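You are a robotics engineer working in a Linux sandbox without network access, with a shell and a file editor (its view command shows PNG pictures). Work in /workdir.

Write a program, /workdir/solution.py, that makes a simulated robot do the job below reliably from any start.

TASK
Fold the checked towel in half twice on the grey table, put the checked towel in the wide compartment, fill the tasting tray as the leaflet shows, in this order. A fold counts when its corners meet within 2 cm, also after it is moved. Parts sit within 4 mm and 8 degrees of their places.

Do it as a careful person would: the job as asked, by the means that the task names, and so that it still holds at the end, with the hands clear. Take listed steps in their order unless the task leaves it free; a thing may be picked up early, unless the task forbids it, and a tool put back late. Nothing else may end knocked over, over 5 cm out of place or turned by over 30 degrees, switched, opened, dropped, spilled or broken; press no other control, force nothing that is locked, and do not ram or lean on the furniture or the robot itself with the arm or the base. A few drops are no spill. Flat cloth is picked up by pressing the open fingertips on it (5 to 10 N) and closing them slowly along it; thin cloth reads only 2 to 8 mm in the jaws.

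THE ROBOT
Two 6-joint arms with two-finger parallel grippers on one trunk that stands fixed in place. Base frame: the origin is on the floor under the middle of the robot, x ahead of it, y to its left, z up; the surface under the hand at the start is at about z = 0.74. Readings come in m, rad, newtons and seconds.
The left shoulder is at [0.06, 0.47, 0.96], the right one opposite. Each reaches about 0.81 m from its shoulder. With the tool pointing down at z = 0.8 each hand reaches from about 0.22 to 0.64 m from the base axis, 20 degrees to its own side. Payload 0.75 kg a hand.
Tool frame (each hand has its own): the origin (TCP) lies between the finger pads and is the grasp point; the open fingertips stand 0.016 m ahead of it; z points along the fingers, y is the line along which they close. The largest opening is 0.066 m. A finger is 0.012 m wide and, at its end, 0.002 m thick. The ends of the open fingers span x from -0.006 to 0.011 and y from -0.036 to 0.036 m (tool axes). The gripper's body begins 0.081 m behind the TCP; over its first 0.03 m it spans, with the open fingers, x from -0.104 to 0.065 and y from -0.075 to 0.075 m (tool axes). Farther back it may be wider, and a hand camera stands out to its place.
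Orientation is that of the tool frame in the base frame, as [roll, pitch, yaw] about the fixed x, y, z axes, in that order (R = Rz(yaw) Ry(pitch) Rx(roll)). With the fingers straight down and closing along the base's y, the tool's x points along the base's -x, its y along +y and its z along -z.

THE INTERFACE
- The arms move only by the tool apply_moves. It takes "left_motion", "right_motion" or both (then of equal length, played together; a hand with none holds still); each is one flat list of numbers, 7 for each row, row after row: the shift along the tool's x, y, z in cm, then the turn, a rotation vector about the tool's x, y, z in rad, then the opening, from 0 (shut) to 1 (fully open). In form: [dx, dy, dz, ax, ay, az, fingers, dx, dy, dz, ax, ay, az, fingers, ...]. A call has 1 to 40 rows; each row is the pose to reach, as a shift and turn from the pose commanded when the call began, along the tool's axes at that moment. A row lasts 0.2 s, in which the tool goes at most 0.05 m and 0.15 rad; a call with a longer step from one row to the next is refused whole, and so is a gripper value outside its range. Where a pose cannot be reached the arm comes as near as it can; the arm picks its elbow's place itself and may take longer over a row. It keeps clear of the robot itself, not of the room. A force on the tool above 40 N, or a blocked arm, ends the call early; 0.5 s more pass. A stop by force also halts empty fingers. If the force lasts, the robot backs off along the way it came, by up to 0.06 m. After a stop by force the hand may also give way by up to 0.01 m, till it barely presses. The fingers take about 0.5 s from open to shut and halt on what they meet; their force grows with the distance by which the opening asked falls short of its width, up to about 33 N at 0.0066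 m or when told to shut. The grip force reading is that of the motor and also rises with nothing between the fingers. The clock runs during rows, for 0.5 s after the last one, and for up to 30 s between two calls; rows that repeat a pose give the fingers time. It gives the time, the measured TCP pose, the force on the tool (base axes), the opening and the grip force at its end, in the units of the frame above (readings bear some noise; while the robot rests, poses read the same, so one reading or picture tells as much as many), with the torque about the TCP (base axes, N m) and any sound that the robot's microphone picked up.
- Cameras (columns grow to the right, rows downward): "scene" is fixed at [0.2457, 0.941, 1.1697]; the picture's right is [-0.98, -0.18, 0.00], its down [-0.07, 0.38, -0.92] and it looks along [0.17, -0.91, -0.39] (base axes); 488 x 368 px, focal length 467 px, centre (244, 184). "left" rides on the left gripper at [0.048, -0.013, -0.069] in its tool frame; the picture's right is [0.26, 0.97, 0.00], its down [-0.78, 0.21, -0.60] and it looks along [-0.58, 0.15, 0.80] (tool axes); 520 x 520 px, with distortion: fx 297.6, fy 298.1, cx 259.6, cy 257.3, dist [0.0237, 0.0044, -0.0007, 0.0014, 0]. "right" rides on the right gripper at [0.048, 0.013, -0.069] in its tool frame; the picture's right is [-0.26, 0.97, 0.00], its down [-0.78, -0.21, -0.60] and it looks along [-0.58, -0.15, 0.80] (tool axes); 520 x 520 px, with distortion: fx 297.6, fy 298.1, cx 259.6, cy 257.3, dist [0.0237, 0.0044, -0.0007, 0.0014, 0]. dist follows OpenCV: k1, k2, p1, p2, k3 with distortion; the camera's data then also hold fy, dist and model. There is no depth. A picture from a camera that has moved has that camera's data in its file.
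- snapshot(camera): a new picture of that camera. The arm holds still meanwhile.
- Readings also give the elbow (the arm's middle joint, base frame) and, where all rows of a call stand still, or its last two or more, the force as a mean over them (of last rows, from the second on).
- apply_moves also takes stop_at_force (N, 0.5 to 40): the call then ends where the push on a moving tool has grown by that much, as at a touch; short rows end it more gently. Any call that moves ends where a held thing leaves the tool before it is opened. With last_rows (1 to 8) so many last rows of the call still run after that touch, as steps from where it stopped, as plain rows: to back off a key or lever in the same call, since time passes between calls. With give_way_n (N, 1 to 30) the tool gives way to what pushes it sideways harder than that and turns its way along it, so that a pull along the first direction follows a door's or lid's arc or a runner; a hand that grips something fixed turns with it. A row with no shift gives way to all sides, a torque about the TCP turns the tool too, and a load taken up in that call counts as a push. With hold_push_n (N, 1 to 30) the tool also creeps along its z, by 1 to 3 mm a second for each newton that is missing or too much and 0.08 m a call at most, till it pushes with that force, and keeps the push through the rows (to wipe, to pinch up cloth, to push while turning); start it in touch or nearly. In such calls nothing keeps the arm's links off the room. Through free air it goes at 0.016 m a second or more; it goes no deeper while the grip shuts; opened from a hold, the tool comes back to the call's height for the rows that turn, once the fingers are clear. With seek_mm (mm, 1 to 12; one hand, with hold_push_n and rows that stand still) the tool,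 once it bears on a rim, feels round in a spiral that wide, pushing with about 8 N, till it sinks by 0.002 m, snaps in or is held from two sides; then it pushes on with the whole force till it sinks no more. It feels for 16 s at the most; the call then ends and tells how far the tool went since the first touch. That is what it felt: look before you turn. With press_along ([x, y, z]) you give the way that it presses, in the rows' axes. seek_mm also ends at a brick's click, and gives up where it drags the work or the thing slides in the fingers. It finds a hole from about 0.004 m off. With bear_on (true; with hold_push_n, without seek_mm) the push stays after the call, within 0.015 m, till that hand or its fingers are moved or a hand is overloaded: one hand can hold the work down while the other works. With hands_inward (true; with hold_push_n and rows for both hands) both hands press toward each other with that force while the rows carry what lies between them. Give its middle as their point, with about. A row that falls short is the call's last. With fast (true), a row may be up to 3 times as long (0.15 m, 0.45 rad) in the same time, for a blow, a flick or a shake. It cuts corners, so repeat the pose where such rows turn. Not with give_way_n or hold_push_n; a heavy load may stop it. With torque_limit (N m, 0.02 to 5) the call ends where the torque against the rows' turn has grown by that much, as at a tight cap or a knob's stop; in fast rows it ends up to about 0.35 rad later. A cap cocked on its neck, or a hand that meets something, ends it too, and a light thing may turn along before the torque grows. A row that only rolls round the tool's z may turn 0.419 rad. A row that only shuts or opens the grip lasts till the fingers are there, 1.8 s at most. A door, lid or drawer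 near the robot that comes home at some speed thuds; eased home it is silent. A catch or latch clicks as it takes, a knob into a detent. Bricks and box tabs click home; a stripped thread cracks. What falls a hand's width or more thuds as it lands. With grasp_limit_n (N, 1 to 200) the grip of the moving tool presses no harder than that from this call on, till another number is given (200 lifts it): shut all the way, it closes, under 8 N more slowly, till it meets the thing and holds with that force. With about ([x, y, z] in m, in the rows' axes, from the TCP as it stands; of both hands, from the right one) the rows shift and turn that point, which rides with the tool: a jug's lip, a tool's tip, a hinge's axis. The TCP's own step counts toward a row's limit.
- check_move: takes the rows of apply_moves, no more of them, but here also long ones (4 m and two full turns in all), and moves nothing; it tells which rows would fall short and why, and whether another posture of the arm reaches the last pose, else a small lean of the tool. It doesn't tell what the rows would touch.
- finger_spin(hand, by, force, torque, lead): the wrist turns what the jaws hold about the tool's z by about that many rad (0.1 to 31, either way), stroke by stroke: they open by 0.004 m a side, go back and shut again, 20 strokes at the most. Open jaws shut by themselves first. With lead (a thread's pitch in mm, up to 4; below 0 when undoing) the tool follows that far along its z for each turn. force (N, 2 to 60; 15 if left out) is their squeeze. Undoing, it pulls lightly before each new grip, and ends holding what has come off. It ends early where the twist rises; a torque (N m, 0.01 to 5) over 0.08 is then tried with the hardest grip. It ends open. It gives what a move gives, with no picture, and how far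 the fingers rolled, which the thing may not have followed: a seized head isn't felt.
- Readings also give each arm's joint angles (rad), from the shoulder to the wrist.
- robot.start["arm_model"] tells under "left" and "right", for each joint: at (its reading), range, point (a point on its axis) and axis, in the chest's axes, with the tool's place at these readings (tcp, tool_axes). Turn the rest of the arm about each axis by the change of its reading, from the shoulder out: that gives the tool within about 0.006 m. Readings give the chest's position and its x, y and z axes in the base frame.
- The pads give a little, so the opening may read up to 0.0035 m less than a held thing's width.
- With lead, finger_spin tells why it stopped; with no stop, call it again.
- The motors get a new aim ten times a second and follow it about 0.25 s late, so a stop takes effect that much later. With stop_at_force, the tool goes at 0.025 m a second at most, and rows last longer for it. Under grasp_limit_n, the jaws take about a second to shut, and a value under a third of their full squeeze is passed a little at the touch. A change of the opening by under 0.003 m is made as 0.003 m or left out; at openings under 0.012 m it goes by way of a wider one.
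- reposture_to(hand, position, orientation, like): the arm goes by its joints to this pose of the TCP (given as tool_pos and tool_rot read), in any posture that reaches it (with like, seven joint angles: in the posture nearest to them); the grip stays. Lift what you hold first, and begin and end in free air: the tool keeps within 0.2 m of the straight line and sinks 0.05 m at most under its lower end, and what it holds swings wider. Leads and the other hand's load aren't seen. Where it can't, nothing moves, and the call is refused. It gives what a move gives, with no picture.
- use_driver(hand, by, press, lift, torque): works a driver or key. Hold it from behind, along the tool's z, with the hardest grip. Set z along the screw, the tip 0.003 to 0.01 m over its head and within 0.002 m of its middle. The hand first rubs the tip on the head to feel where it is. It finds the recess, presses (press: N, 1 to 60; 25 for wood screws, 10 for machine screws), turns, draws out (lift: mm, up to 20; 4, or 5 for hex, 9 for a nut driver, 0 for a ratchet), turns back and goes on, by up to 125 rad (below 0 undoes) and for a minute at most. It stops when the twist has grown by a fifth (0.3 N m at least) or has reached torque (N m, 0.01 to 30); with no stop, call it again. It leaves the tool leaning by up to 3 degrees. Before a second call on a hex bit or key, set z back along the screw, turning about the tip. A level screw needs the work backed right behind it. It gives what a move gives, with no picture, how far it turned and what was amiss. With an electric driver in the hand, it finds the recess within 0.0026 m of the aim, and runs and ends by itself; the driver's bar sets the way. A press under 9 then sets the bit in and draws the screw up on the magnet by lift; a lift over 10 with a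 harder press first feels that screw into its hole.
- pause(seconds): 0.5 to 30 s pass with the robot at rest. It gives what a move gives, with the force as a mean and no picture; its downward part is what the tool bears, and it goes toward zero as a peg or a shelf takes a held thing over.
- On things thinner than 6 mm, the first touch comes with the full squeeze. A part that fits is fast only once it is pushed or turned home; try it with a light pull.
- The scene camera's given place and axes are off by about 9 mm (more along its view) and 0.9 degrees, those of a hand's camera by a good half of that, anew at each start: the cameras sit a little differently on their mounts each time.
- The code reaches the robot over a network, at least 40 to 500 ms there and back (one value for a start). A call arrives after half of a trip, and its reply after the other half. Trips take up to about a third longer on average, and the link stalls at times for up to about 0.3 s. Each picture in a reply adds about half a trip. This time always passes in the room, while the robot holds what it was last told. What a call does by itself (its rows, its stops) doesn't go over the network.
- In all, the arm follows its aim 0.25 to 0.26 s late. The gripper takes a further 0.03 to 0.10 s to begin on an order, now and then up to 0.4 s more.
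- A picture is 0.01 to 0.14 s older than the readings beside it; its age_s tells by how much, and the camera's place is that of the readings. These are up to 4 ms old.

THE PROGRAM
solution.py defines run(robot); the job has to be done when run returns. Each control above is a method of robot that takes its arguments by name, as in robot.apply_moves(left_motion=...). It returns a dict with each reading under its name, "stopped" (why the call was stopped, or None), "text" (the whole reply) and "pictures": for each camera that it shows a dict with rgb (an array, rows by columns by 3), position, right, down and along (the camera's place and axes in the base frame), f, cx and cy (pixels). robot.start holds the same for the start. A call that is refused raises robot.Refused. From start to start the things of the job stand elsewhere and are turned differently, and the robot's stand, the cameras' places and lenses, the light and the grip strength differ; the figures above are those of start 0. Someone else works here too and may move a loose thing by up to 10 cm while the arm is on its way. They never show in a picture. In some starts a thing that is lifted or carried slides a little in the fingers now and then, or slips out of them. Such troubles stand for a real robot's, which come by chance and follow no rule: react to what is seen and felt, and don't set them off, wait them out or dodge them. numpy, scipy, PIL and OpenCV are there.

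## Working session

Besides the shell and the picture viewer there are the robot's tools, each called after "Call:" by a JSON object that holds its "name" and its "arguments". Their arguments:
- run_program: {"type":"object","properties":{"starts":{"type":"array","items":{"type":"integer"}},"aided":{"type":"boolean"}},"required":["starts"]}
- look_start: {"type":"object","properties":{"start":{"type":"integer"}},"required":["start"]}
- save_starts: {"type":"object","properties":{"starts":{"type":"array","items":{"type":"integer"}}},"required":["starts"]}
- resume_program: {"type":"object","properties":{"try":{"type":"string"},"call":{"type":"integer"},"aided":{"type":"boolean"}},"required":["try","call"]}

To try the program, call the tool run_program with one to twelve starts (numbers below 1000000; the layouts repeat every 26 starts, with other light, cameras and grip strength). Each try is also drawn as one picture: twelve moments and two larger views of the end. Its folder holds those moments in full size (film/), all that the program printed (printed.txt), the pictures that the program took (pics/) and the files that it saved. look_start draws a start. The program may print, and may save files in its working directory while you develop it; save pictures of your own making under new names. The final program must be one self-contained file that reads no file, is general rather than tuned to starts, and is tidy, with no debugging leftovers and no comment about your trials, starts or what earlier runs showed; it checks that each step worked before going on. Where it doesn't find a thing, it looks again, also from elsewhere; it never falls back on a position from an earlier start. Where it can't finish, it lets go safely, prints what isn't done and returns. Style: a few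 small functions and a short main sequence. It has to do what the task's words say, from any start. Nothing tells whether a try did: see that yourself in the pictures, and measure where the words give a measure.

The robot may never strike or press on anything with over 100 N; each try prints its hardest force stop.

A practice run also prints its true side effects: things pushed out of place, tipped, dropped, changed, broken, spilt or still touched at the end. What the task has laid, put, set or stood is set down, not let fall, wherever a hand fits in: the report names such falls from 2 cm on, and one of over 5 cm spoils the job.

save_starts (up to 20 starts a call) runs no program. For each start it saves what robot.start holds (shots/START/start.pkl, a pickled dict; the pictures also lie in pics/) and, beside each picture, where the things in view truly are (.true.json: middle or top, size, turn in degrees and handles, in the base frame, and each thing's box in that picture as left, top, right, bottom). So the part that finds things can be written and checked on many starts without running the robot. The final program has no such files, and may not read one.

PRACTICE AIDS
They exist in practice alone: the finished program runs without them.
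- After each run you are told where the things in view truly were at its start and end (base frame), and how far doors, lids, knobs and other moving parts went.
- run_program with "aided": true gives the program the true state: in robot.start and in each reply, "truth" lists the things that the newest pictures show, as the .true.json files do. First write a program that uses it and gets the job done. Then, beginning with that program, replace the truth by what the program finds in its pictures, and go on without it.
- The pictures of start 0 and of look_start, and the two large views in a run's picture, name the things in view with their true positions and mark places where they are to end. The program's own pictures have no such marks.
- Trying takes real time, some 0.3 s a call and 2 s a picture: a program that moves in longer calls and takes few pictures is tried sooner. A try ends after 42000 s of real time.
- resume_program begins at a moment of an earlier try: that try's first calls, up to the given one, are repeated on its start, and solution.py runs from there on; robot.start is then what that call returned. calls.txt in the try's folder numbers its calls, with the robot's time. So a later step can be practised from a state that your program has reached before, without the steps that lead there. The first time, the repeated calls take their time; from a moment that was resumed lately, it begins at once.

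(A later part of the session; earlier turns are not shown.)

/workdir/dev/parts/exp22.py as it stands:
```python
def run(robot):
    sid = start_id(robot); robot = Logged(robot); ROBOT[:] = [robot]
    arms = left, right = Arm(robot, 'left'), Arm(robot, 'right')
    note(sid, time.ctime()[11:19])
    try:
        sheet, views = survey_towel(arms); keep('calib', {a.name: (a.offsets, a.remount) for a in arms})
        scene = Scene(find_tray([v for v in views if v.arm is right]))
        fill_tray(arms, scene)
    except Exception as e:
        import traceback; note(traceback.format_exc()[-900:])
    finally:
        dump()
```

```bash
cd /workdir/dev; cat parts/p1_arm.py parts/p1b_play.py
```

```text
import cv2
import numpy as np
from scipy import ndimage
from scipy.spatial.transform import Rotation

TABLE = 0.740
JAWS = 0.066                              # largest opening
TIP = np.array([0.0036, 0.0, 0.0159])     # middle of the fingertips, in the tool frame
UP = np.array([0.0, 0.0, 1.0])
JOINTS = [0, 1, 3, 4, 5, 6]               # the readings that belong to real joints
SLACK = np.radians([0.05, 0.48, 0.3, 0.0, 0.12, 0.05])    # how far friction holds each joint behind its command
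SAG = np.radians([0, 0.34, 0, 0, 0.05, 0])                  # how far its weight takes it off besides


class Failed(Exception):
    """A step did not work out."""


# ---------------------------------------------------------------- geometry

def norm(v):
    return np.linalg.norm(v, axis=-1)


def unit(v):
    return v / np.maximum(norm(v), 1e-12)[..., None]


def turn(vector):
    return cv2.Rodrigues(np.asarray(vector, float))[0]


def angle_of(rot):
    return Rotation.from_matrix(rot).as_rotvec()


def at(xy, z):
    return np.array([xy[0], xy[1], z])


def pose(rot, origin, point=(0, 0, 0)):
    """The 4x4 pose with this orientation whose own `point` lies at `origin`."""
    matrix = np.eye(4)
    matrix[:3, :3] = rot
    matrix[:3, 3] = origin - rot @ np.asarray(point, float)
    return matrix


def place(frame, points):
    return np.asarray(points, float) @ frame[:3, :3].T + frame[:3, 3]


def shifted(frame, by):
    return pose(frame[:3, :3], frame[:3, 3] + by)


def upright(foot, heading=0.0):
    return pose(turn(np.radians(heading) * UP), foot)


def nudge(six):
    return pose(turn(six[:3]), six[3:])


def aim(tilt=0.0, heading=0.0, spin=0.0):
    """Fingers down, leaning `tilt` degrees towards `heading`, then spun about their own axis."""
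    lean = Rotation.from_euler("ZY", [heading, -tilt], degrees=True).as_matrix()
    return lean @ np.diag([-1.0, 1.0, -1.0]) @ turn(np.radians(spin) * UP)


def between(start, end, count):
    spin = angle_of(start[:3, :3].T @ end[:3, :3])
    return [pose(start[:3, :3] @ turn(spin * t), start[:3, 3] * (1 - t) + end[:3, 3] * t)
            for t in np.arange(1, count + 1) / count]


def distance(one, other):
    """How far two poses are apart, with a turn counted at the end of a 10 cm lever."""
    return max(norm(one[:3, 3] - other[:3, 3]), 0.1 * norm(angle_of(one[:3, :3].T @ other[:3, :3])))


def flat(points):
    """x and y as complex numbers."""
    return points[..., 0] + 1j * points[..., 1]


def at_height(places, z):
    return np.stack([np.real(places), np.imag(places), np.full(np.shape(places), z)], -1)


def best_fit(residuals, count, rounds):
    """Robust least squares, with residuals in units of their noise and the numbers in units of their spread."""
    numbers = np.zeros(count)
    for k in range(rounds):
        now = residuals(numbers)
        slopes = np.array([residuals(numbers + step) - now for step in 1e-4 * np.eye(count)]).T * 1e4
        weights = 1 / (1 + (now / max(2.0, 30 * 0.4 ** k)) ** 2)
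        numbers -= np.linalg.solve(slopes.T @ (slopes * weights[:, None]) + np.eye(count),
                                   slopes.T @ (now * weights) + numbers)
    return numbers, residuals(numbers)


def rows_needed(start, end, step, swing=0.12):
    spin = norm(angle_of(start[:3, :3].T @ end[:3, :3]))
    return int(max(norm(end[:3, 3] - start[:3, 3]) / step, spin / min(swing, 6 * step))) + 1


# ---------------------------------------------------------------- arms

class Arm:
    """One arm. Poses given to it and taken from it are true ones, corrected by its calibration."""

    def __init__(self, robot, name):
        self.robot, self.name = robot, name
        self.side = 1 if name == "left" else -1
        model, chest = robot.start["arm_model"][name], np.array(robot.start["chest position"])
        self.zero, self.limits = np.array(model["at"])[JOINTS], np.array(model["range"])[JOINTS]
        self.points = np.array(model["point"])[JOINTS] + chest
        self.axes = unit(np.array(model["axis"])[JOINTS])
        self.home = pose(turn(angle_of(np.array(model["tool_axes"]).T)), model["tcp"] + chest)
        self.offsets = np.zeros(6)        # true minus read joint angles
        self.read(robot.start)
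        self.mount = np.linalg.inv(self.reading) @ camera_pose(robot.start["pictures"][name])
        self.remount = np.eye(4)          # true camera in the frame of the stated one
        self.grey = 0j                    # the tint that grey has in its camera
        self.opening = 1.0
        self.load = self.grip = None      # the part that it holds, and that part's pose in the tool frame
        self.heading = np.zeros(6)        # the way each joint last went
        self.sync()

    def read(self, reply):
        get = lambda what: reply[f"{self.name}_{what}"]
        self.reading = pose(Rotation.from_euler("xyz", get("tool_rot")).as_matrix(), np.array(get("tool_pos")))
        self.joints = self.solve(self.reading, np.array(get("joint angles"))[JOINTS])
        self.width, self.squeeze = get("grip_width"), get("gripper_force")
        self.force = np.array(get("contact_force"))

    def sync(self):
        """Take the place where the arm stands as the one that is commanded."""
        self.command, self.goal = self.joints.copy(), self.tool

    def forward(self, joints):
        """Tool pose and Jacobian at these joint angles."""
        frame, axes, points = np.eye(4), [], []
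        for axis, point, change in zip(self.axes, self.points, joints - self.zero):
            axes.append(frame[:3, :3] @ axis)
            points.append(place(frame, point))
            frame = frame @ pose(turn(axis * change), point, point)
        frame = frame @ self.home
        return frame, np.vstack([np.cross(axes, frame[:3, 3] - points).T, np.transpose(axes)])

    def solve(self, goal, joints):
        """Joint angles nearest to `joints` that give the pose, or come closest to it."""
        for _ in range(25):
            frame, jacobian = self.forward(joints)
            error = np.r_[goal[:3, 3] - frame[:3, 3], angle_of(goal[:3, :3] @ frame[:3, :3].T)]
            if norm(error) < 2e-5:
                break
            step = np.linalg.solve(jacobian.T @ jacobian + 1e-5 * np.eye(6), jacobian.T @ error)
            joints = joints + step * min(1.0, 0.4 / max(abs(step).max(), 1e-9))
        return joints

    def posture(self, goal, near=np.zeros(6)):
        """True joint angles for the pose, with the wrist little twisted and like `near`; None if out of reach."""
        wrist = place(goal, [0, 0, -0.2]) - self.points[1]
        if norm(wrist) > 0.601:
            return None
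        joints = self.solve(goal, np.array([np.arctan2(wrist[1], wrist[0]) * self.axes[0, 2], 0.5, 1.2, 0, 1.2, 0]))
        if distance(self.forward(joints)[0], goal) > 1e-3:
            return None
        both = (np.array([joints, joints * [1, 1, 1, 1, -1, 1] + [0, 0, 0, np.pi, 0, np.pi]]) + np.pi) % (2 * np.pi) - np.pi
        within = [j for j in both if np.all(abs(j - self.offsets - self.limits.mean(1)) < np.ptp(self.limits, axis=1) / 2 - 0.012)]
        return min(within, key=lambda j: abs(j - near)[3:5].sum() + abs(j[3]) / 2, default=None)

    def reaches(self, goal, bend=0.0):
        """Whether the pose lies within reach, with the wrist bent by so many degrees at least."""
        joints = self.posture(goal)
        return joints is not None and abs(joints[3]) < 2.3 and abs(np.degrees(joints[4])) >= bend

    def nearest(self, goal):
        """The pose, drawn in towards the shoulder as far as it takes to reach it."""
        inward = unit(at(self.points[1] - goal[:3, 3], 0))
        for by in np.arange(0, 0.3, 0.01):
            if self.reaches(shifted(goal, by * inward)):
                return shifted(goal, by * inward)
        raise Failed(f"the {self.name} arm cannot reach a pose")

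    def correction(self, joints, offsets):
        """What turns a pose read at these joint angles into the true one."""
        return self.forward(joints + offsets)[0] @ np.linalg.inv(self.forward(joints)[0])

    @property
    def tool(self):
        return self.forward(self.joints + self.offsets)[0]

    @property
    def tip(self):
        return place(self.tool, TIP)

    def line(self, *goals, step=0.04):
        """Poses from the last goal along straight lines through these."""
        path = [self.goal]
        for goal in goals:
            path += between(path[-1], goal, rows_needed(path[-1], goal, step))
        return path[1:]

    def swing(self, *goals, step=0.035):
        """Joint angles from the present ones evenly through those of these poses, which spares the wrist a flip."""
        path = [self.solve(self.goal, self.joints + self.offsets)]
        for goal in goals:
            end = self.posture(goal, path[-1])
            if end is None:
                raise Failed(f"the {self.name} arm cannot reach a pose")
            count = max(rows_needed(self.forward(path[-1])[0], goal, step), int(abs(end - path[-1]).max() / 0.2))
            path += list(np.linspace(path[-1], end, count + 1)[1:])
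        return path[1:]

    def commands(self, path):
        """Joint commands for a path of poses or joint angles; each joint is led by as much as friction holds it back."""
        joints, out = self.joints + self.offsets, []
        for goal in path:
            wanted = goal if goal.ndim == 1 else self.solve(goal, joints)
            if goal.ndim == 2 and distance(self.forward(wanted)[0], goal) > 0.002:
                raise Failed(f"the {self.name} arm cannot reach a pose")
            moving = abs(wanted - joints) > 0.0012
            self.heading = np.where(moving, np.sign(wanted - joints), self.heading)
            out.append(wanted - self.offsets - SAG + SLACK * self.heading)
            joints = wanted
        return np.clip(out, self.limits[:, 0] + 0.002, self.limits[:, 1] - 0.002)

    def rows(self, commands, openings):
        back = np.linalg.inv(self.forward(self.command)[0])
        return as_rows([back @ self.forward(joints)[0] for joints in commands], openings)

    def look(self):
        return View(self.robot.snapshot(camera=self.name)["pictures"][self.name], self)


def as_rows(frames, openings):
    return [round(float(v), 5) for frame, opening in zip(frames, np.clip(openings, 0, 1))
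            for v in (*100 * frame[:3, 3], *angle_of(frame[:3, :3]), opening)]


def evened(tables):
    """The arms' tables of joint commands and openings, with rows put in wherever a step is too long."""
    frames = [[arm.forward(row[:6])[0] for row in table] for arm, table in tables.items()]
    parts = np.max([[rows_needed(one, other, 0.043, 0.13) for one, other in zip(f, f[1:])] for f in frames], 0)
    times = np.concatenate([k + np.arange(1, count + 1) / count for k, count in enumerate(parts)])
    return {arm: np.transpose([np.interp(times, range(len(table)), column) for column in table.T])
            for arm, table in tables.items()}


def play(paths, openings=None, free=True, **options):
    """Move one or both arms along their paths; `openings` gives an arm's opening at the end, or for each row.

    `free` tells that the arms end in free air, where what they lag can be put down to friction alone.
    """
    count, tables = max(len(path) for path in paths.values()), {}
    for arm, path in paths.items():
        wanted = (openings or {}).get(arm, arm.opening)
        grips = np.linspace(arm.opening, wanted, count + 1)[1:] if np.isscalar(wanted) else np.array(wanted)
        commands = arm.commands(path + path[-1:] * (count - len(path)))
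        tables[arm] = np.vstack([np.r_[arm.command, arm.opening], np.c_[commands, np.clip(grips, 0, 1)]])
    tables = evened(tables)
    for first in range(0, len(tables[arm]), 40):
        parts = {arm: table[first:first + 40] for arm, table in tables.items()}
        reply = arm.robot.apply_moves(**{f"{arm.name}_motion": arm.rows(part[:, :6], part[:, 6])
                                         for arm, part in parts.items()}, **options)
        for arm, part in parts.items():
            arm.read(reply)
            arm.goal, arm.command, arm.opening = paths[arm][-1], part[-1, :6], float(part[-1, 6])
        if reply["stopped"]:
            for arm in paths:
                arm.sync()
            return reply
    for arm in paths if free else ():
        arm.command = arm.joints - SAG + SLACK * arm.heading
    return reply


def move(goals, openings=None, step=0.04, within=None, **options):
    """Take the arms to their poses together along straight lines, and correct until they are `within` so much."""
    count = max(rows_needed(arm.goal, goal, step) for arm, goal in goals.items())
    reply = play({arm: between(arm.goal, goal, count) + [goal] for arm, goal in goals.items()}, openings, **options)
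    for _ in range(4 if within else 0):
        astray = {arm: [goal] * 2 for arm, goal in goals.items() if distance(arm.tool, goal) > within}
        if reply["stopped"] or not astray:
            break
        reply = play(astray)
    return reply


def rub(openings, paths=None, **options):
    """Rows for arms that bear on something: an opening for each row, and poses that keep the present push."""
    rows = {}
    for arm, grips in openings.items():
        path = (paths or {}).get(arm, [arm.goal])
        frames = [np.linalg.inv(arm.goal) @ path[min(k, len(path) - 1)] for k in range(len(grips))]
        rows[f"{arm.name}_motion"] = as_rows(frames, grips)
        arm.command = arm.solve(arm.forward(arm.command)[0] @ frames[-1], arm.command)
        arm.goal, arm.opening = arm.goal @ frames[-1], float(np.clip(grips[-1], 0, 1))
    reply = arm.robot.apply_moves(**rows, **options)
    for arm in openings:
        arm.read(reply)
        if reply["stopped"]:
            arm.sync()
    return reply
```

```bash
cd /workdir/dev; cat parts/p8_hands.py parts/p9_fill.py; cat devlog.py exp22.py
```

```text
# ---------------------------------------------------------------- handling the parts

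HAND = [((-0.025, -0.075, -0.111), (0.025, 0.075, -0.081)), ((-0.104, -0.025, -0.14), (-0.025, 0.025, -0.085)),
        ((0.025, -0.03, -0.1), (0.065, 0.03, -0.063)), ((-0.035, -0.035, -0.25), (0.035, 0.035, -0.111))]
TOES = np.array([[0.0084, 0, 0.0159], [-0.0013, 0, 0.0159]])
BEND = 13                 # degrees by which the wrist stays bent for fine work; a straight one turns wildly
FITS = 0.35               # least share of a part's edges that have to fit


def hand_points(width):
    """Points that fill the hand, in the tool frame: those of its body and those of its fingers."""
    boxes = [np.stack(np.meshgrid(*(np.linspace(a, b, int((b - a) / 0.02) + 2) for a, b in zip(low, high))), -1)
             for low, high in HAND]
    finger = (FINGER_HULL[:, None] + (FINGER_HULL - FINGER_HULL[:, None]) / 2).reshape(-1, 3) + [0, width / 2, 0]
    return np.vstack([box.reshape(-1, 3) for box in boxes]), np.vstack([finger, finger * [1, -1, 1]])


def room(points, things):
    """How near these points come to any of the standing things."""
    least = 1.0
    for part, frame in things.items():
        own = points.reshape(-1, 3) - frame[:3, 3]
        for radius, _, top in part.cylinders:
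            least = min(least, np.maximum(norm(own[:, :2]) - radius, own[:, 2] - top).min())
    return least


def bearing(arm, point):
    """The direction in degrees from the arm's shoulder to a point."""
    return np.angle(flat(point - arm.points[1]), deg=True)


def hold(part, tilt):
    """The part's pose in the frame of a tool that holds it and leans so much."""
    stretched = 0.005 * (tilt > 50 and part in (POT, *JARS))
    tool = pose(aim(tilt), np.zeros(3), TIP - (0.005 if part is LID else 0.011 - stretched) * UP)
    return np.linalg.inv(shifted(tool, (part.grip[0] + stretched - place(tool, TOES)[:, 2].min()) * UP))


def opening_for(part):
    return min(1.0, (part.grip[1] + 0.022) / JAWS)


def backed(tool, by):
    """The pose from which the fingers come in."""
    return shifted(tool, by * unit(UP - 2 * tool[:3, 2]))


def plan_grasp(arm, part, foot, things, tilts):
    """Tilt and heading with which the hand can take the part and touch nothing else; the first tilt is best."""
    body, fingers = hand_points(opening_for(part) * JAWS)
    options = []
    for tilt in tilts:
        for swing in range(-75, 76, 15):
            heading = bearing(arm, foot) + swing
            tool = upright(foot, heading) @ np.linalg.inv(hold(part, tilt))
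            gap = min(room(place(backed(tool, by), np.vstack([body, fingers])), things) for by in (0, 0.025, 0.05))
            gap = min(gap, place(tool, body)[:, 2].min() - TABLE)
            options.append((abs(tilt - tilts[0]) + abs(swing) / 4 + 6000 * max(0.018 - gap, 0), tilt, heading, tool))
    for bend in (BEND, 0):
        for _, tilt, heading, tool in sorted(options, key=lambda option: option[0]):
            if all(arm.reaches(goal, bend) for goal in (tool, backed(tool, 0.06), shifted(tool, 0.045 * UP))):
                return tilt, heading
    raise Failed(f"the {part.name} is out of the {arm.name} hand's reach")


def checked(reply):
    if reply["stopped"]:
        raise Failed(reply["stopped"])


def travel(arm, goal, things, opening=None, within=None):
    """Take the hand and what it holds over the things to a pose."""
    points = np.vstack(hand_points(JAWS))
    if arm.load:
        points = np.vstack([points] + [place(arm.grip, circle([0, 0, z], radius)[0]) for radius, z, _ in arm.load.cylinders])
    best, floor = (-np.inf,), min(max(place(end, points)[:, 2].min() for end in (arm.goal, goal)) - 0.004, TABLE + 0.035)
    for level in max(arm.goal[2, 3], goal[2, 3]) + np.arange(0, 0.17, 0.02):
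        raised = [arm.nearest(shifted(end, (level - end[2, 3]) * UP)) for end in (arm.goal, goal)]
        across = arm.swing(*raised)[len(arm.swing(raised[0])):]
        swept = np.array([place(arm.forward(joints)[0], points) for joints in across])
        gap = min(room(swept, things), swept[..., 2].min() - floor + 0.015)
        best = max(best, (gap, raised), key=lambda pair: pair[0])
        if gap > 0.015:
            break
    path = arm.swing(*best[1], goal) + [goal]
    checked(play({arm: path}, {arm: [arm.opening if opening is None else opening] * len(path)}))
    if within and distance(arm.tool, goal) > within:
        checked(move({arm: goal}, within=within))


def free_pixels(view, things):
    """Mask of the pixels that neither the fingers nor these things hide."""
    mask = view.clear(3)
    for part, frame in things.items():
        mask &= ~part.cover(view, frame)
    return mask


def close_on(arm, part, frame, grip, lean=0.0):
    """From where the part is in view, go in on it and shut the fingers; `grip` is its pose in the hand to be."""
    for by, reach, within in ((0.02, 0.012, None), (0, 0.003, 0.002)):
        view = arm.look()
        seen, share = fit_part(view, part, frame, reach, lean, 0.004 if lean else 0.0015)
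        trace("close", view, part, frame, seen, share)
        if share < FITS:
            raise Failed(f"the {part.name} is not where it was seen")
        frame = seen
        checked(move({arm: backed(frame @ np.linalg.inv(grip), by)}, step=0.014, within=within))
    rub({arm: [*np.linspace(arm.opening, part.grip[1] / JAWS - 0.06, 4)[1:], 0, 0]})
    trace("shut", arm.width, arm.squeeze, arm.force)
    if abs(arm.width - part.grip[1] + 0.001) > 0.006:
        raise Failed(f"the fingers missed the {part.name}")
    arm.load, arm.grip = part, np.linalg.inv(arm.tool) @ frame


def check_grip(arm):
    """Find how the part sits in the hand. Gives the picture."""
    view = arm.look()
    for reach, lean, rise in ((0.003, 0.03, 0.003), (0.006, 0.1, 0.007)):
        frame, share = fit_part(view, arm.load, view.tool @ arm.grip, reach, lean, rise)
        trace("held", view, arm.load, view.tool @ arm.grip, frame, share)
        if share > 0.5:
            arm.grip = np.linalg.inv(view.tool) @ frame
            break
    return view


def holding(arm, frame):
    """The pose of the hand that brings the part in it to this one."""
    return frame @ np.linalg.inv(arm.grip)


def load_offset(arm, frame):
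    """How far the part in the hand is from this pose."""
    return (arm.tool @ arm.grip - frame)[:3, 3]


def take(arm, part, things, tilts):
    """Take a standing part and lift it a little."""
    foot = things[part][:3, 3]
    others = {other: frame for other, frame in things.items() if other is not part}
    tilt, heading = plan_grasp(arm, part, foot, others, tilts)
    frame, grip = upright(foot, heading), hold(part, tilt)
    travel(arm, backed(frame @ np.linalg.inv(grip), 0.06), things, opening_for(part))
    close_on(arm, part, frame, grip)
    if part is STAND:
        arm.load, arm.grip = DIPPER, arm.grip @ upright(0.006 * UP)
    else:
        del things[part]
    checked(move({arm: shifted(arm.goal, (0.036 if part is STAND else 0.015) * UP)}, step=0.012))


def let_go(arm, away):
    """Open the fingers and take the hand off the part to a pose."""
    rub({arm: np.linspace(arm.width / JAWS, opening_for(arm.load), 4)[1:]})
    arm.load = None
    checked(move({arm: arm.nearest(away)}, step=0.025))


def set_down(arm, foot, things):
    """Stand the part in the hand on the table."""
    frames = [upright(foot, bearing(arm, foot) + swing) for swing in (0, -15, -30, -45)]
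    frame = next((f for f in frames if all(arm.reaches(backed(holding(arm, f), by), BEND) for by in (0, 0.06))), frames[0])
    travel(arm, holding(arm, shifted(frame, 0.012 * UP)), things)
    checked(move({arm: holding(arm, shifted(frame, -0.002 * UP))}, step=0.007, free=False))
    things[arm.load] = upright(at(foot + load_offset(arm, frame), foot[2]))
    trace("set", load_offset(arm, frame), arm.force)
    let_go(arm, backed(arm.goal, 0.06))


def enter(arm, mouth):
    """Lower the part in the hand a little way into an opening, or over a peg."""
    checked(move({arm: holding(arm, shifted(mouth, 0.003 * UP))}, step=0.015, within=0.001))
    trace("over", load_offset(arm, mouth), arm.force)
    checked(move({arm: holding(arm, shifted(mouth, -0.0075 * UP))}, step=0.005, free=False))
    trace("in", load_offset(arm, mouth), arm.force)
    if load_offset(arm, mouth)[2] > (-0.0045 if arm.force[2] > 7 else -0.002):
        raise Failed(f"the {arm.load.name} has met a rim")


def settle(arm, seat, within):
    """Lower the part in the hand on its seat, easing it back if it wedges."""
    target = shifted(seat, -0.002 * UP)
    for _ in range(3):
        checked(move({arm: holding(arm, target)}, step=0.006, free=False))
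        offset = load_offset(arm, seat)
        trace("down", offset, arm.force)
        if offset[2] < 0.0035:
            return
        target = shifted(target, -at(0.7 * offset, 0.001))
    if offset[2] > within:
        raise Failed(f"the {arm.load.name} does not go home")


# ---------------------------------------------------------------- filling the tray

LEAFLET = [POT, DIPPER, LID, *JARS]       # the order of the leaflet's steps
SEATS = {POT: (0, 0), DIPPER: (0, 0.005), LID: (0, 0.053), JARS[0]: (1, 0), JARS[1]: (2, 0), JARS[2]: (3, 0)}
TILTS = [15, 20, 10, 5, 0, 25, 30, 35, 40, 45, 50, 55, 60, 65]


class Scene:
    """Where the tray and the things are, as far as that is known."""

    def __init__(self, tray):
        self.tray, self.things, self.seated = tray, {}, []
        self.tray_lost, self.last_seen = False, np.ones(3)

    def seat(self, part):
        """The part's pose when it is in its place: its hole, and its height above that hole's floor."""
        hole, height = SEATS[part]
        return upright(place(self.tray, [HOLES[hole][0], ROW, FLOOR + height]))

    def shift_tray(self, tray):
        for part in self.seated:
            self.things[part] = upright(place(tray @ np.linalg.inv(self.tray), self.things[part][:3, 3]))
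        self.tray = tray

    def places(self, low, high):
        """The places on this stretch of the table, or on the tray, where something may stand."""
        feet = table_grid(low, high, TABLE, 0.005).reshape(-1, 3)
        own = place(np.linalg.inv(self.tray), feet)
        in_hole = np.min([abs(flat(own) - x - 1j * ROW) for x, _ in HOLES], 0) < 0.005
        feet[:, 2] += np.where((own[:, 1] > 0.058) & ~in_hole, BLOCK, FLOOR) * (abs(own[:, :2]).max(1) < 0.146)
        return feet

    def middle(self, part):
        """A free place that both hands reach."""
        others = {other: frame for other, frame in self.things.items() if other is not part}
        spots = [np.array([min(self.tray[0, 3] - 0.05, 0.40) + ahead, -0.01, TABLE]) for ahead in (0, 0.05, -0.05)]
        return max(spots, key=lambda spot: min(room(spot, others), 0.1))


def park(arm, things):
    travel(arm, pose(aim(10, -30 * arm.side), np.array([0.38, 0.27 * arm.side, 0.93])), things, None if arm.load else 1.0)


def look_over(arm, scene):
    """Look over the arm's side of the table from three places, and note the things that stand there."""
    stations = (((-15, 0, 0.31, 0.33), (0, -30, 0.42, 0.42), (-5, -10, 0.52, 0.3)) if arm.side > 0 else
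                ((-5, 30, 0.33, -0.08), (-10, 60, 0.42, -0.36), (-15, 0, 0.33, -0.26)))
    views = []
    for tilt, heading, x, y in stations:
        travel(arm, arm.nearest(pose(aim(tilt, heading), np.array([x, y, 0.98]))), scene.things, None if arm.load else 1.0)
        views.append(arm.look())
    if scene.tray_lost and arm.side < 0:
        scene.shift_tray(find_tray(views, scene.things))
        scene.tray_lost = False
    feet = scene.places(*(((0.18, 0.06), (0.88, 0.62)) if arm.side > 0 else ((0.2, -0.56), (0.7, 0.12))))
    for part in scene.seated:
        feet = feet[norm(feet - scene.things[part][:3, 3]) > 0.03]
    wanted = [part for part in (POT, LID, *JARS, STAND) if part not in scene.seated and part is not arm.load]
    scene.things.update(locate(views, wanted if arm.side > 0 else [p for p in wanted if p not in scene.things], feet))
    trace("looked", arm.name, [(p.name, mm(f[:3, 3])) for p, f in scene.things.items()])


def hand_over(left, right, scene):
    """Pass the dipper from the left hand to the right."""
    travel(left, holding(left, upright(scene.middle(DIPPER) + 0.025 * UP, -90)), scene.things)
    check_grip(left)
    frame, grip = left.tool @ left.grip @ upright(np.zeros(3), 180), hold(DIPPER, 25)
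    travel(right, backed(frame @ np.linalg.inv(grip), 0.05), scene.things, opening_for(DIPPER))
    close_on(right, DIPPER, frame, grip, 0.03)
    let_go(left, shifted(left.goal, np.array([0, 0.07, 0.01])))


def sight(arm, scene, base, offsets, part=None, lean=0.0):
    """Hold the load at each of these offsets from `base`, and find from there the tray or a part that is in it."""
    for k, offset in enumerate(offsets):
        travel(arm, arm.nearest(holding(arm, shifted(base, np.array(offset)))), scene.things)
        view = check_grip(arm)
        hidden = {other: frame for other, frame in scene.things.items() if part is None}
        mask = free_pixels(view, {**hidden, arm.load: view.tool @ arm.grip})
        if part is None:
            seen, share = fit_tray(view, scene.tray, 0.002 if k else 0.01, mask)
        else:
            seen, share = fit_part(view, part, scene.things[part], 0.006, lean, mask=mask)
        trace("sight", view, part, scene.things.get(part, scene.tray), seen, share)
        if share < 0.45 and k == 0:
            scene.tray_lost = True
            raise Failed("the tray is not where it was seen")
        if share >= 0.45 and part is None:
            scene.shift_tray(seen)
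        elif share >= 0.45:
            scene.things[part] = seen
        base = scene.seat(arm.load) if part is None else upright(scene.things[part][:3, 3])


def put_in_place(arm, scene):
    """Put the part in the right hand in its place."""
    part, things = arm.load, scene.things
    in_pot = lambda height: upright(things[POT][:3, 3] + height * UP)
    if part is DIPPER:
        sight(arm, scene, in_pot(0), [(0, 0.045, 0.075), (0, 0, 0.075)], POT)
        seat = in_pot(SEATS[DIPPER][1])
        checked(move({arm: holding(arm, shifted(seat, 0.018 * UP))}, step=0.015, within=0.001))
    elif part is LID:
        sight(arm, scene, in_pot(SEATS[DIPPER][1]), [(0, 0.045, 0.13), (0, 0.04, 0.122)], DIPPER, 0.03)
        top, seat = upright(place(things[DIPPER], [0, 0, 0.115])), in_pot(SEATS[LID][1])
        enter(arm, top)
        checked(move({arm: holding(arm, shifted(seat, 0.01 * UP))}, step=0.01, within=0.002))
    else:
        sight(arm, scene, scene.seat(part), [(0, 0.05, 0.03), (0, 0, 0.022)])
        seat = scene.seat(part)
        enter(arm, shifted(seat, (BLOCK - FLOOR) * UP))
    settle(arm, seat, 0.0045 if part is LID else 0.009)
    things[part] = seat
    let_go(arm, shifted(arm.tool, 0.07 * UP))


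def is_seated(arm, part, scene):
    """Look whether the part sits in its place."""
    seat = scene.seat(part)
    if distance(arm.goal, seat @ np.linalg.inv(hold(part, 15))) > 0.1:
        travel(arm, arm.nearest(shifted(seat @ np.linalg.inv(hold(part, 20)), 0.07 * UP)), scene.things, 1.0)
    view = arm.look()
    frame, share = fit_part(view, part, seat, 0.004, 0.03, 0.004)
    trace("seated", view, part, seat, frame, share)
    return share > 0.5 and np.all(abs(frame - seat)[:3, 3] < ([0.007] * 3 if part is DIPPER else [0.0045, 0.0045, 0.006]))


def advance(arms, part, scene):
    """Do the next thing that brings the part nearer to its place."""
    left, right = arms
    thing = STAND if part is DIPPER and part not in scene.things else part
    if scene.tray_lost:
        look_over(right, scene)
    elif left.load:
        hand_over(left, right, scene) if part is DIPPER else set_down(left, scene.middle(part), scene.things)
        park(left, scene.things)
    elif right.load:
        put_in_place(right, scene)
    elif thing not in scene.things:
        for arm in sorted(arms, key=lambda arm: -arm.side * scene.last_seen[1]):
            if thing not in scene.things:
                look_over(arm, scene)
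                park(arm, scene.things)
    elif norm((scene.things[thing] - scene.seat(part))[:3, 3]) < 0.01 and is_seated(right, part, scene):
        scene.seated.append(part)
    elif scene.things[thing][1, 3] < 0.04 and thing is not STAND:
        take(right, thing, scene.things, [10, 15, 20, 25, 30, 40] if part in JARS else [20, 15, 25, 30, 40])
    else:
        if right.goal[1, 3] > -0.2:
            park(right, scene.things)
        take(left, thing, scene.things, [65, 70, 60] if part is DIPPER else TILTS)


def recover(arms, part, scene):
    """After a mishap: get the hands clear, and forget where the part was unless one of them still holds it."""
    thing = STAND if part is DIPPER and part not in scene.things else part
    for arm in arms:
        if arm.load and arm.width < 0.5 * arm.load.grip[1] - 0.002:
            scene.last_seen, arm.load = arm.tip, None
    if not any(arm.load for arm in arms) and thing in scene.things:
        scene.last_seen = scene.things.pop(thing)[:3, 3]
    for arm in arms:
        if not arm.load and arm.tip[2] < TABLE + 0.15:
            rub({arm: np.linspace(arm.width / JAWS, max(arm.width / JAWS, opening_for(thing)), 4)[1:]})
            move({arm: arm.nearest(backed(arm.goal, 0.07))}, step=0.025)


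def fill_tray(arms, scene):
    look_over(arms[0], scene)
    for part in LEAFLET:
        for _ in range(20):
            try:
                advance(arms, part, scene)
            except Failed as trouble:
                trace("FAIL", str(trouble))
                recover(arms, part, scene)
            if part in scene.seated:
                trace("done", part)
                break
        else:
            raise Failed(f"the {part.name} is not in its place")cat: devlog.py: No such file or directory
cat: exp22.py: No such file or directory
```

```bash
cd /workdir/dev; cat parts/devlog.py parts/exp22.py build.sh; cat parts/p2_view.py
```

```text
# ---- DEV ONLY
import pickle, time
LOG = []
class Logged:
    def __init__(s, robot):
        s.r = robot; s.start = robot.start; s.Refused = robot.Refused; s.last = robot.start; s.truth = robot.start.get('truth'); s.n = 0
        LOG.append(('start', robot.start))
    def __getattr__(s, name):
        def call(**kw):
            s.n += 1
            r = getattr(s.r, name)(**kw)
            if r.get('truth'): s.truth = r['truth'] + [t for t in s.truth or [] if t['name'] not in [u['name'] for u in r['truth']]]
            if 'time' in r: s.last = r
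            LOG.append((name, kw, r, s.n))
            return r
        return call
    def thing(s, name):
        for t in s.truth or []:
            if t['name'] == name: return t
OUT = open('out.txt', 'w')
def note(*a):
    with np.printoptions(precision=4, suppress=True, linewidth=200): print(*a, file=OUT, flush=True)
def keep(tag, obj): LOG.append(('keep', tag, obj))
def dump(): pickle.dump(LOG, open('log.pkl', 'wb'))
ROBOT = []
NAMES = {'pot':'honey pot','lid':'pot lid','dipper':'honey dipper',"dipper's stand":'honey dipper','pale jar':'pale honey jar','amber jar':'amber honey jar','dark jar':'dark honey jar'}
def mm(v): return np.round(1000*np.asarray(v), 1).tolist()
def trace(tag, *a):
    r = ROBOT[0]
    if tag in ('done', 'FAIL'):
        if tag == 'done': r.part = LEAFLET[min(LEAFLET.index(a[0])+1, 5)]
        r.snapshot(camera='scene'); keep(tag, 0); part = a[0] if tag == 'done' else getattr(r, 'part', POT); t = r.thing(NAMES[part.name])
        note(tag, part.name if tag == 'done' else a[0], r.n, r.last['time'], t and (mm(t['centre']), t.get('tilt')))
    elif a and isinstance(a[0], View):
        v, part, before, after, share = a[:5]
        LOG.append(('keep', 'fit', dict(tag=tag, n=r.n, part=part and part.name, before=before, after=after, share=share, camera=v.camera, tool=v.tool, arm=v.arm.name)))
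        pt = [0, 0, .115] if part is DIPPER and tag == 'sight' else [0, 0, 0] if part else [0, ROW, BLOCK]
        note('  ', tag, v.arm.name[0], r.n, 'd', mm(place(after, pt)-place(before, pt)), 'lean', np.round(np.degrees(after[:2, 2]), 1).tolist(), '%.2f' % share)
    else: note('  ', tag, r.n, *[mm(x) if isinstance(x, np.ndarray) and abs(x).max() < .2 else np.round(x, 1).tolist() if isinstance(x, np.ndarray) else x for x in a])
def run(robot):
    sid = start_id(robot); robot = Logged(robot); ROBOT[:] = [robot]
    arms = left, right = Arm(robot, 'left'), Arm(robot, 'right')
    note(sid, time.ctime()[11:19])
    try:
        sheet, views = survey_towel(arms); keep('calib', {a.name: (a.offsets, a.remount) for a in arms})
        scene = Scene(find_tray([v for v in views if v.arm is right]))
        fill_tray(arms, scene)
    except Exception as e:
        import traceback; note(traceback.format_exc()[-900:])
    finally:
        dump()
#!/bin/bash
# usage: build.sh exp.py  -> dev build ; parts p*.py in order
cd /workdir/dev/parts; cat $(ls p[0-9]*.py | LC_ALL=C sort) devlog.py ids.py "$@" > /workdir/solution.py; python3 -m py_compile /workdir/solution.py
cat $(ls p[0-9]*.py | LC_ALL=C sort) > /workdir/dev/lib.py


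# ---------------------------------------------------------------- pictures

def camera_pose(picture):
    axes = np.array([picture["right"], picture["down"], picture["along"]], float).T
    return pose(turn(angle_of(axes)), np.array(picture["position"], float))


class View:
    """A picture of a hand's camera, with the true pose of the camera and the tool."""

    def __init__(self, picture, arm):
        self.rgb, self.arm = picture["rgb"], arm
        self.lens = np.array([[picture["f"], 0, picture["cx"]], [0, picture["fy"], picture["cy"]], [0, 0, 1.0]])
        self.distortion = np.array(picture["dist"], float)
        self.joints, self.reading, self.width = arm.joints, arm.reading, arm.width
        self.stated = camera_pose(picture)
        self.logs = cv2.GaussianBlur(np.log(self.rgb.astype(np.float32) + 25), (0, 0), 0.8)
        self.update()

    def update(self, offsets=None):
        """Work out the true poses from the arm's calibration."""
        arm = self.arm
        self.tool = arm.correction(self.joints, arm.offsets if offsets is None else offsets) @ self.reading
        self.camera = self.tool @ arm.mount @ arm.remount

    def project(self, points, camera=None):
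        camera = self.camera if camera is None else camera
        local = (np.asarray(points, float) - camera[:3, 3]) @ camera[:3, :3]
        x, y = (np.clip(local[..., k] / np.maximum(local[..., 2], 1e-3), -3, 3) for k in (0, 1))
        k1, k2, p1, p2, _ = self.distortion
        r2 = x * x + y * y
        radial = 1 + k1 * r2 + k2 * r2 * r2
        bent = np.stack([x * radial + 2 * p1 * x * y + p2 * (r2 + 2 * x * x),
                         y * radial + p1 * (r2 + 2 * y * y) + 2 * p2 * x * y], -1)
        return bent * np.diag(self.lens)[:2] + self.lens[:2, 2]

    def rays(self, pixels):
        flat = cv2.undistortPoints(np.asarray(pixels, float).reshape(-1, 1, 2), self.lens, self.distortion)
        return np.c_[flat[:, 0], np.ones(len(flat))] @ self.camera[:3, :3].T

    def ground(self, pixels, z):
        """Where these pixels lie if they are at height z."""
        rays, eye = self.rays(pixels), self.camera[:3, 3]
        return eye + rays * ((z - eye[2]) / np.minimum(rays[:, 2], -1e-3))[:, None]

    def clear(self, margin=8):
        """Mask of the pixels that the hand's own fingers leave free."""
        mask = np.zeros(self.rgb.shape[:2], np.uint8)
        for side in (-1, 1):
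            shape = FINGER_HULL * [1, side, 1] + [0, side * self.width / 2, 0]
            shape = (shape[:, None] + (shape[None] - shape[:, None]) * np.linspace(0, 1, 5)[:, None, None, None])
            outline = self.project(place(self.tool, shape.reshape(-1, 3)))
            cv2.fillConvexPoly(mask, cv2.convexHull(outline.astype(np.int32)), 1)
        mask[[0, -1]] = mask[:, [0, -1]] = 1
        return cv2.dilate(mask, cv2.getStructuringElement(cv2.MORPH_ELLIPSE, (2 * margin + 1,) * 2)) == 0

    def plan(self, grid, image):
        """`image` as it appears at the 3-D points of `grid`."""
        pixels = self.project(grid).astype(np.float32)
        pixels[(grid - self.camera[:3, 3]) @ self.camera[:3, 2] < 0.02] = -9
        return cv2.remap(image, pixels[..., 0], pixels[..., 1], cv2.INTER_LINEAR)

    def edges(self, pixels, normals, span):
        """For each pixel, how far along its normal the strongest edge nearby lies, and its strength."""
        along = np.arange(-span - 1, span + 1.01, 0.5)
        across = normals[:, ::-1] * [-1, 1]
        profile = 0
        for aside in (-1.5, 0, 1.5):
            spots = (pixels[:, None] + across[:, None] * aside + normals[:, None] * along[:, None]).astype(np.float32)
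            profile += cv2.remap(self.logs, spots[..., 0], spots[..., 1], cv2.INTER_LINEAR,
                                 borderMode=cv2.BORDER_REPLICATE) / 3
        slope = norm(profile[:, 2:] - profile[:, :-2])
        before, here, after, along = slope[:, :-2], slope[:, 1:-1], slope[:, 2:], along[2:-2]
        score = np.where((here >= before) & (here >= after), here, 0) * np.exp(-0.8 * (along / span) ** 2)
        best = np.arange(len(pixels)), score.argmax(1)
        a, b, c = before[best], here[best], after[best]
        return along[best[1]] + np.clip(0.25 * (a - c) / np.minimum(a - 2 * b + c, -1e-6), -0.25, 0.25), score[best]

    def outline(self, points, tangents):
        """Pixels and picture normals of points on 3-D edges."""
        pixels = self.project(points)
        return pixels, unit(self.project(points + 1e-4 * tangents) - pixels)[:, ::-1] * [1, -1]

    def sweep(self, edges, shifts, mask, blur):
        """How well 3-D edges lie on the picture's edges when they are moved by each of these shifts."""
        tones = cv2.GaussianBlur(self.logs - 0.6 * self.logs.mean(2, keepdims=True), (0, 0), blur)
        grid, normals = edges[0] + shifts[:, None], self.outline(*edges)[1]
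        slopes = sum(self.plan(grid, mask[..., None] * cv2.Sobel(tones, -1, 1 - k, k)) * normals[:, k, None] for k in (0, 1))
        return np.sqrt(np.minimum(norm(slopes) * blur / 0.6, 1)).mean(1)

    def fit(self, shape, start, spread, spans, mask=None):
        """Move the numbers of `shape` (giving edge points and tangents) until it lies on the picture's edges.

        `spread` tells how far each number may be off. Gives the numbers and the share of points that fit.
        """
        start, spread = np.array(start, float), np.array(spread, float)
        numbers, share = start.copy(), 0.0
        for span in spans:
            pixels, normals = self.outline(*shape(numbers))
            seen = inside(np.ones(self.rgb.shape[:2], bool) if mask is None else mask, pixels)
            if seen.sum() < 12:
                return numbers, 0.0
            pixels, normals = pixels[seen], normals[seen]
            gaps, strength = self.edges(pixels, normals, span)
            slopes = np.stack([((self.project(shape(numbers + 1e-3 * step)[0][seen]) - pixels) * normals).sum(1)
                               for step in np.diag(spread)], 1) * 1e3
            change, noise = np.zeros(len(start)), 0.25 * span
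            for _ in range(5):
                weights = (strength > 0.02) / (noise ** 2 + (gaps - slopes @ change) ** 2) / 4
                change = np.linalg.solve(slopes.T @ (slopes * weights[:, None]) + np.eye(len(start)),
                                         slopes.T @ (gaps * weights) - (numbers - start) / spread)
            numbers = numbers + change * spread
            share = np.mean((abs(gaps - slopes @ change) < 0.9) & (strength > 0.02))
        return numbers, share


def inside(mask, pixels):
    """Which pixels lie on the mask."""
    cols, rows = np.moveaxis(np.round(pixels).astype(int), -1, 0)
    within = (cols >= 0) & (rows >= 0) & (cols < mask.shape[1]) & (rows < mask.shape[0])
    return within & mask[rows * within, cols * within]


def segment(start, end, count):
    start, end = np.array(start, float), np.array(end, float)
    return start + (end - start) * ((np.arange(count) + 0.5) / count)[:, None], np.tile(unit(end - start), (count, 1))


def joined(edges):
    return tuple(np.vstack(part) for part in zip(*edges))


def moved(frame, edges):
    return place(frame, edges[0]), edges[1] @ frame[:3, :3].T


def table_grid(low, high, z, cell):
    x, y = np.meshgrid(np.arange(low[0], high[0], cell), np.arange(low[1], high[1], cell), indexing="ij")
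    return np.stack([x, y, np.full_like(x, z)], -1)


# ---------------------------------------------------------------- calibration

FINGER_HULL = np.array([[0.0084, 0, 0.016], [-0.0013, 0, 0.016], [0.0084, 0.0025, 0.016], [-0.0213, 0.0052, -0.04],
                        [0.0156, 0.0176, -0.02], [0.021, 0.031, -0.04], [0.021, 0.0052, -0.04],
                        [-0.026, 0.006, -0.06], [0.021, 0.031, -0.06]])
CLOTH = TABLE + 0.002     # height of the flat towel's face
CHECK = 0.05              # spacing of its dark squares


def finger_edges(width):
    """The outline of both fingertips in the tool frame."""
    edges = []
    for side in (-1, 1):
        corner = lambda x, y, z: (x, side * (width / 2 - 0.0002 + y), z)
        edges += [segment(corner(0.0074, 0, 0.0159), corner(-0.0003, 0, 0.0159), 10),
                  segment(corner(-0.00125, 0, 0.0159), corner(-0.0213, 0.0054, -0.04), 20),
                  segment(corner(0.0084, 0.0023, 0.0159), corner(0.0156, 0.0176, -0.02), 20)]
    return joined(edges)


def calibrate_mount(views):
    """Find how the camera sits on its hand from where the open fingers appear in its pictures."""
    view, arm = views[0], views[0].arm
    own = view.logs
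    view.logs = np.mean([v.logs for v in views], 0)
    edges = moved(np.linalg.inv(arm.mount), finger_edges(view.width))
    shape = lambda six: moved(view.camera @ np.linalg.inv(nudge(six)), edges)
    steps = np.arange(-0.016, 0.0161, 0.001)
    shifts = np.stack(np.meshgrid(steps[6:-6], steps[6:-6], steps), -1).reshape(-1, 3)
    pixels, normals = view.project(edges[0] - shifts[:, None], np.eye(4)), view.outline(*shape(np.zeros(6)))[1]
    grey = cv2.GaussianBlur(view.logs.max(2), (0, 0), 1.5)
    sides = [cv2.remap(grey, *np.moveaxis(pixels + way * normals, -1, 0).astype(np.float32), cv2.INTER_LINEAR,
                       borderMode=cv2.BORDER_REPLICATE) for way in (-4, 4)]
    start = np.r_[0, 0, 0, shifts[np.minimum(abs(sides[0] - sides[1]), 0.6).mean(1).argmax()]]
    six, share = view.fit(shape, start, [0.006] * 3 + [0.005] * 3, (8, 6, 4, 3, 3))
    view.logs = own
    if share < 0.6:
        raise Failed(f"the {arm.name} camera does not show its fingers")
    arm.remount = nudge(six)
    for v in views:
        v.update()


def dark_squares(view, z=CLOTH):
    """Pixels of the towel's dark blue squares, taken to lie at height z."""
    foot, cell = view.camera[:2, 3], 0.001
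    reach = min(0.42, 1.7 * (view.camera[2, 3] - z))
    grid = table_grid(foot - reach, foot + reach, z, cell)
    logs, seen = view.plan(grid, view.logs), view.plan(grid, view.clear().astype(np.float32)) > 0.99
    blob = lambda image: cv2.GaussianBlur(image, (0, 0), 3.0)
    ring = lambda image: cv2.GaussianBlur(image, (0, 0), 9.0)
    red, blue = logs[..., 0].copy(), logs[..., 2] - logs[..., 0]
    score, tint = ring(red) - blob(red), blob(blue) - ring(blue)
    peaks = (score == ndimage.maximum_filter(score, 21)) & (score > 0.12) & (tint > 0.05)
    peaks &= ndimage.minimum_filter(seen, 27, mode="constant")
    if peaks.any():
        reddest = ndimage.maximum_filter(cv2.GaussianBlur(-blue, (0, 0), 2.0), 31)
        peaks &= reddest < np.percentile(reddest[peaks], 30) + 0.2
    sharp, spots = cv2.GaussianBlur(blue - red, (0, 0), 1.0), []
    for i, j in np.argwhere(peaks):
        patch = sharp[i - 11:i + 12, j - 11:j + 12]
        top, rim = np.median(patch[8:15, 8:15]), np.percentile(np.r_[patch[[0, -1]].ravel(), patch[:, [0, -1]].ravel()], 85)
        weight = np.clip((patch - rim) / max(top - rim, 1e-3) * 4 - 1.5, 0, 1)
        if 110 < weight.sum() < 290:
            spots.append(grid[i, j] + np.r_[(np.array(ndimage.center_of_mass(weight)) - 11) * cell, 0])
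    return view.project(np.reshape(spots, (-1, 3)))


def number_squares(spots):
    """Row and column of each of these squares in their largest patch (nan for strays); all as complex numbers."""
    gaps = spots[None] - spots[:, None]
    near = abs(abs(gaps) - CHECK) < 0.013
    gaps = gaps * np.exp(-1j * np.angle(np.sum(gaps[near] ** 4)) / 4) / CHECK
    steps = np.round(gaps)
    linked = near & (abs(gaps - steps) < 0.25)
    numbers = np.full(len(spots), np.nan, complex)
    if linked.any():
        queue = [linked.sum(1).argmax()]
        numbers[queue[0]] = 0
        for known in queue:
            for other in np.flatnonzero(linked[known] & np.isnan(numbers)):
                numbers[other] = numbers[known] + steps[known, other]
                queue.append(other)
    return numbers


def means(values, groups):
    return (np.bincount(groups, values.real) + 1j * np.bincount(groups, values.imag)) / np.bincount(groups)


def sight_squares(views):
    """The views that show a patch of the towel, each with its squares' pixels and numbers."""
    sightings = []
    for view in views:
        pixels = dark_squares(view)
        numbers = number_squares(flat(view.ground(pixels, CLOTH))) if len(pixels) > 5 else np.array([np.nan])
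        if np.isfinite(numbers).sum() > 5:
            sightings.append((view, pixels[np.isfinite(numbers)], numbers[np.isfinite(numbers)]))
    return sightings


def calibrate_joints(arms, sightings):
    """Find the joints' offsets that make all pictures agree on the flat towel's squares.

    Gives the squares' rows and columns, their places, and how often each was seen.
    """
    if any(sum(view.arm is arm for view, _, _ in sightings) < 4 for arm in arms):
        raise Failed("too few pictures agree on the towel")
    mounts = [arm.remount for arm in arms]
    which = np.concatenate([np.full(len(pixels), k) for k, (_, pixels, _) in enumerate(sightings)])
    numbers = np.concatenate([numbers for _, _, numbers in sightings])

    def spots(guess):
        for arm, mount, nine in zip(arms, mounts, guess.reshape(-1, 9)):
            tips = place(np.linalg.inv(arm.mount @ mount), TIP)
            arm.offsets = nine[:6] * np.radians([1, 1, 1, 2, 2, 2])
            arm.remount = mount @ pose(turn(0.005 * nine[6:]), tips, tips)
        for view, _, _ in sightings:
            view.update()
        return np.concatenate([flat(view.ground(pixels, CLOTH)) for view, pixels, _ in sightings])

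    def off_grid(places, numbers, groups):
        """How far squares lie off a regular grid that each group may shift; and that grid's step."""
        places, numbers = places - means(places, groups)[groups], numbers - means(numbers, groups)[groups]
        step = CHECK * np.exp(1j * np.angle(np.vdot(numbers, places)))
        return places - step * numbers, step

    def residuals(guess):
        places = spots(guess)
        middles = means(places, square)
        return np.r_[(places - middles[square]) / noise,
                     off_grid(middles, keys, np.zeros(len(keys), int))[0] / 0.005].view(float)

    guess, _ = best_fit(lambda guess: off_grid(spots(guess), numbers, which)[0].view(float) / 0.005, 9 * len(arms), 3)
    noise = np.concatenate([0.0002 + 0.001 * norm(view.ground(pixels, CLOTH) - view.camera[:3, 3])
                            for view, pixels, _ in sightings])
    places = spots(guess)
    shifts = places / off_grid(places, numbers, which)[1] - numbers
    shifts = means(shifts / noise ** 4, which) / means(1 / noise ** 4, which)
    origin = np.angle(np.exp(2j * np.pi * shifts.view(float).reshape(-1, 2)).sum(0)).view(complex) / (2 * np.pi)
    keys, square = np.unique(numbers + np.round(shifts - origin)[which], return_inverse=True)
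    guess, left = best_fit(residuals, 9 * len(arms), 7)
    misfits = [np.median(abs(left.view(complex)[:len(which)][which == k])) for k in range(len(sightings))]
    if max(misfits) < 2.5:
        return keys, means(spots(guess), square), np.bincount(square)
    for arm, mount in zip(arms, mounts):
        arm.remount = mount
    return calibrate_joints(arms, [s for s, misfit in zip(sightings, misfits) if misfit < max(misfits)])
```

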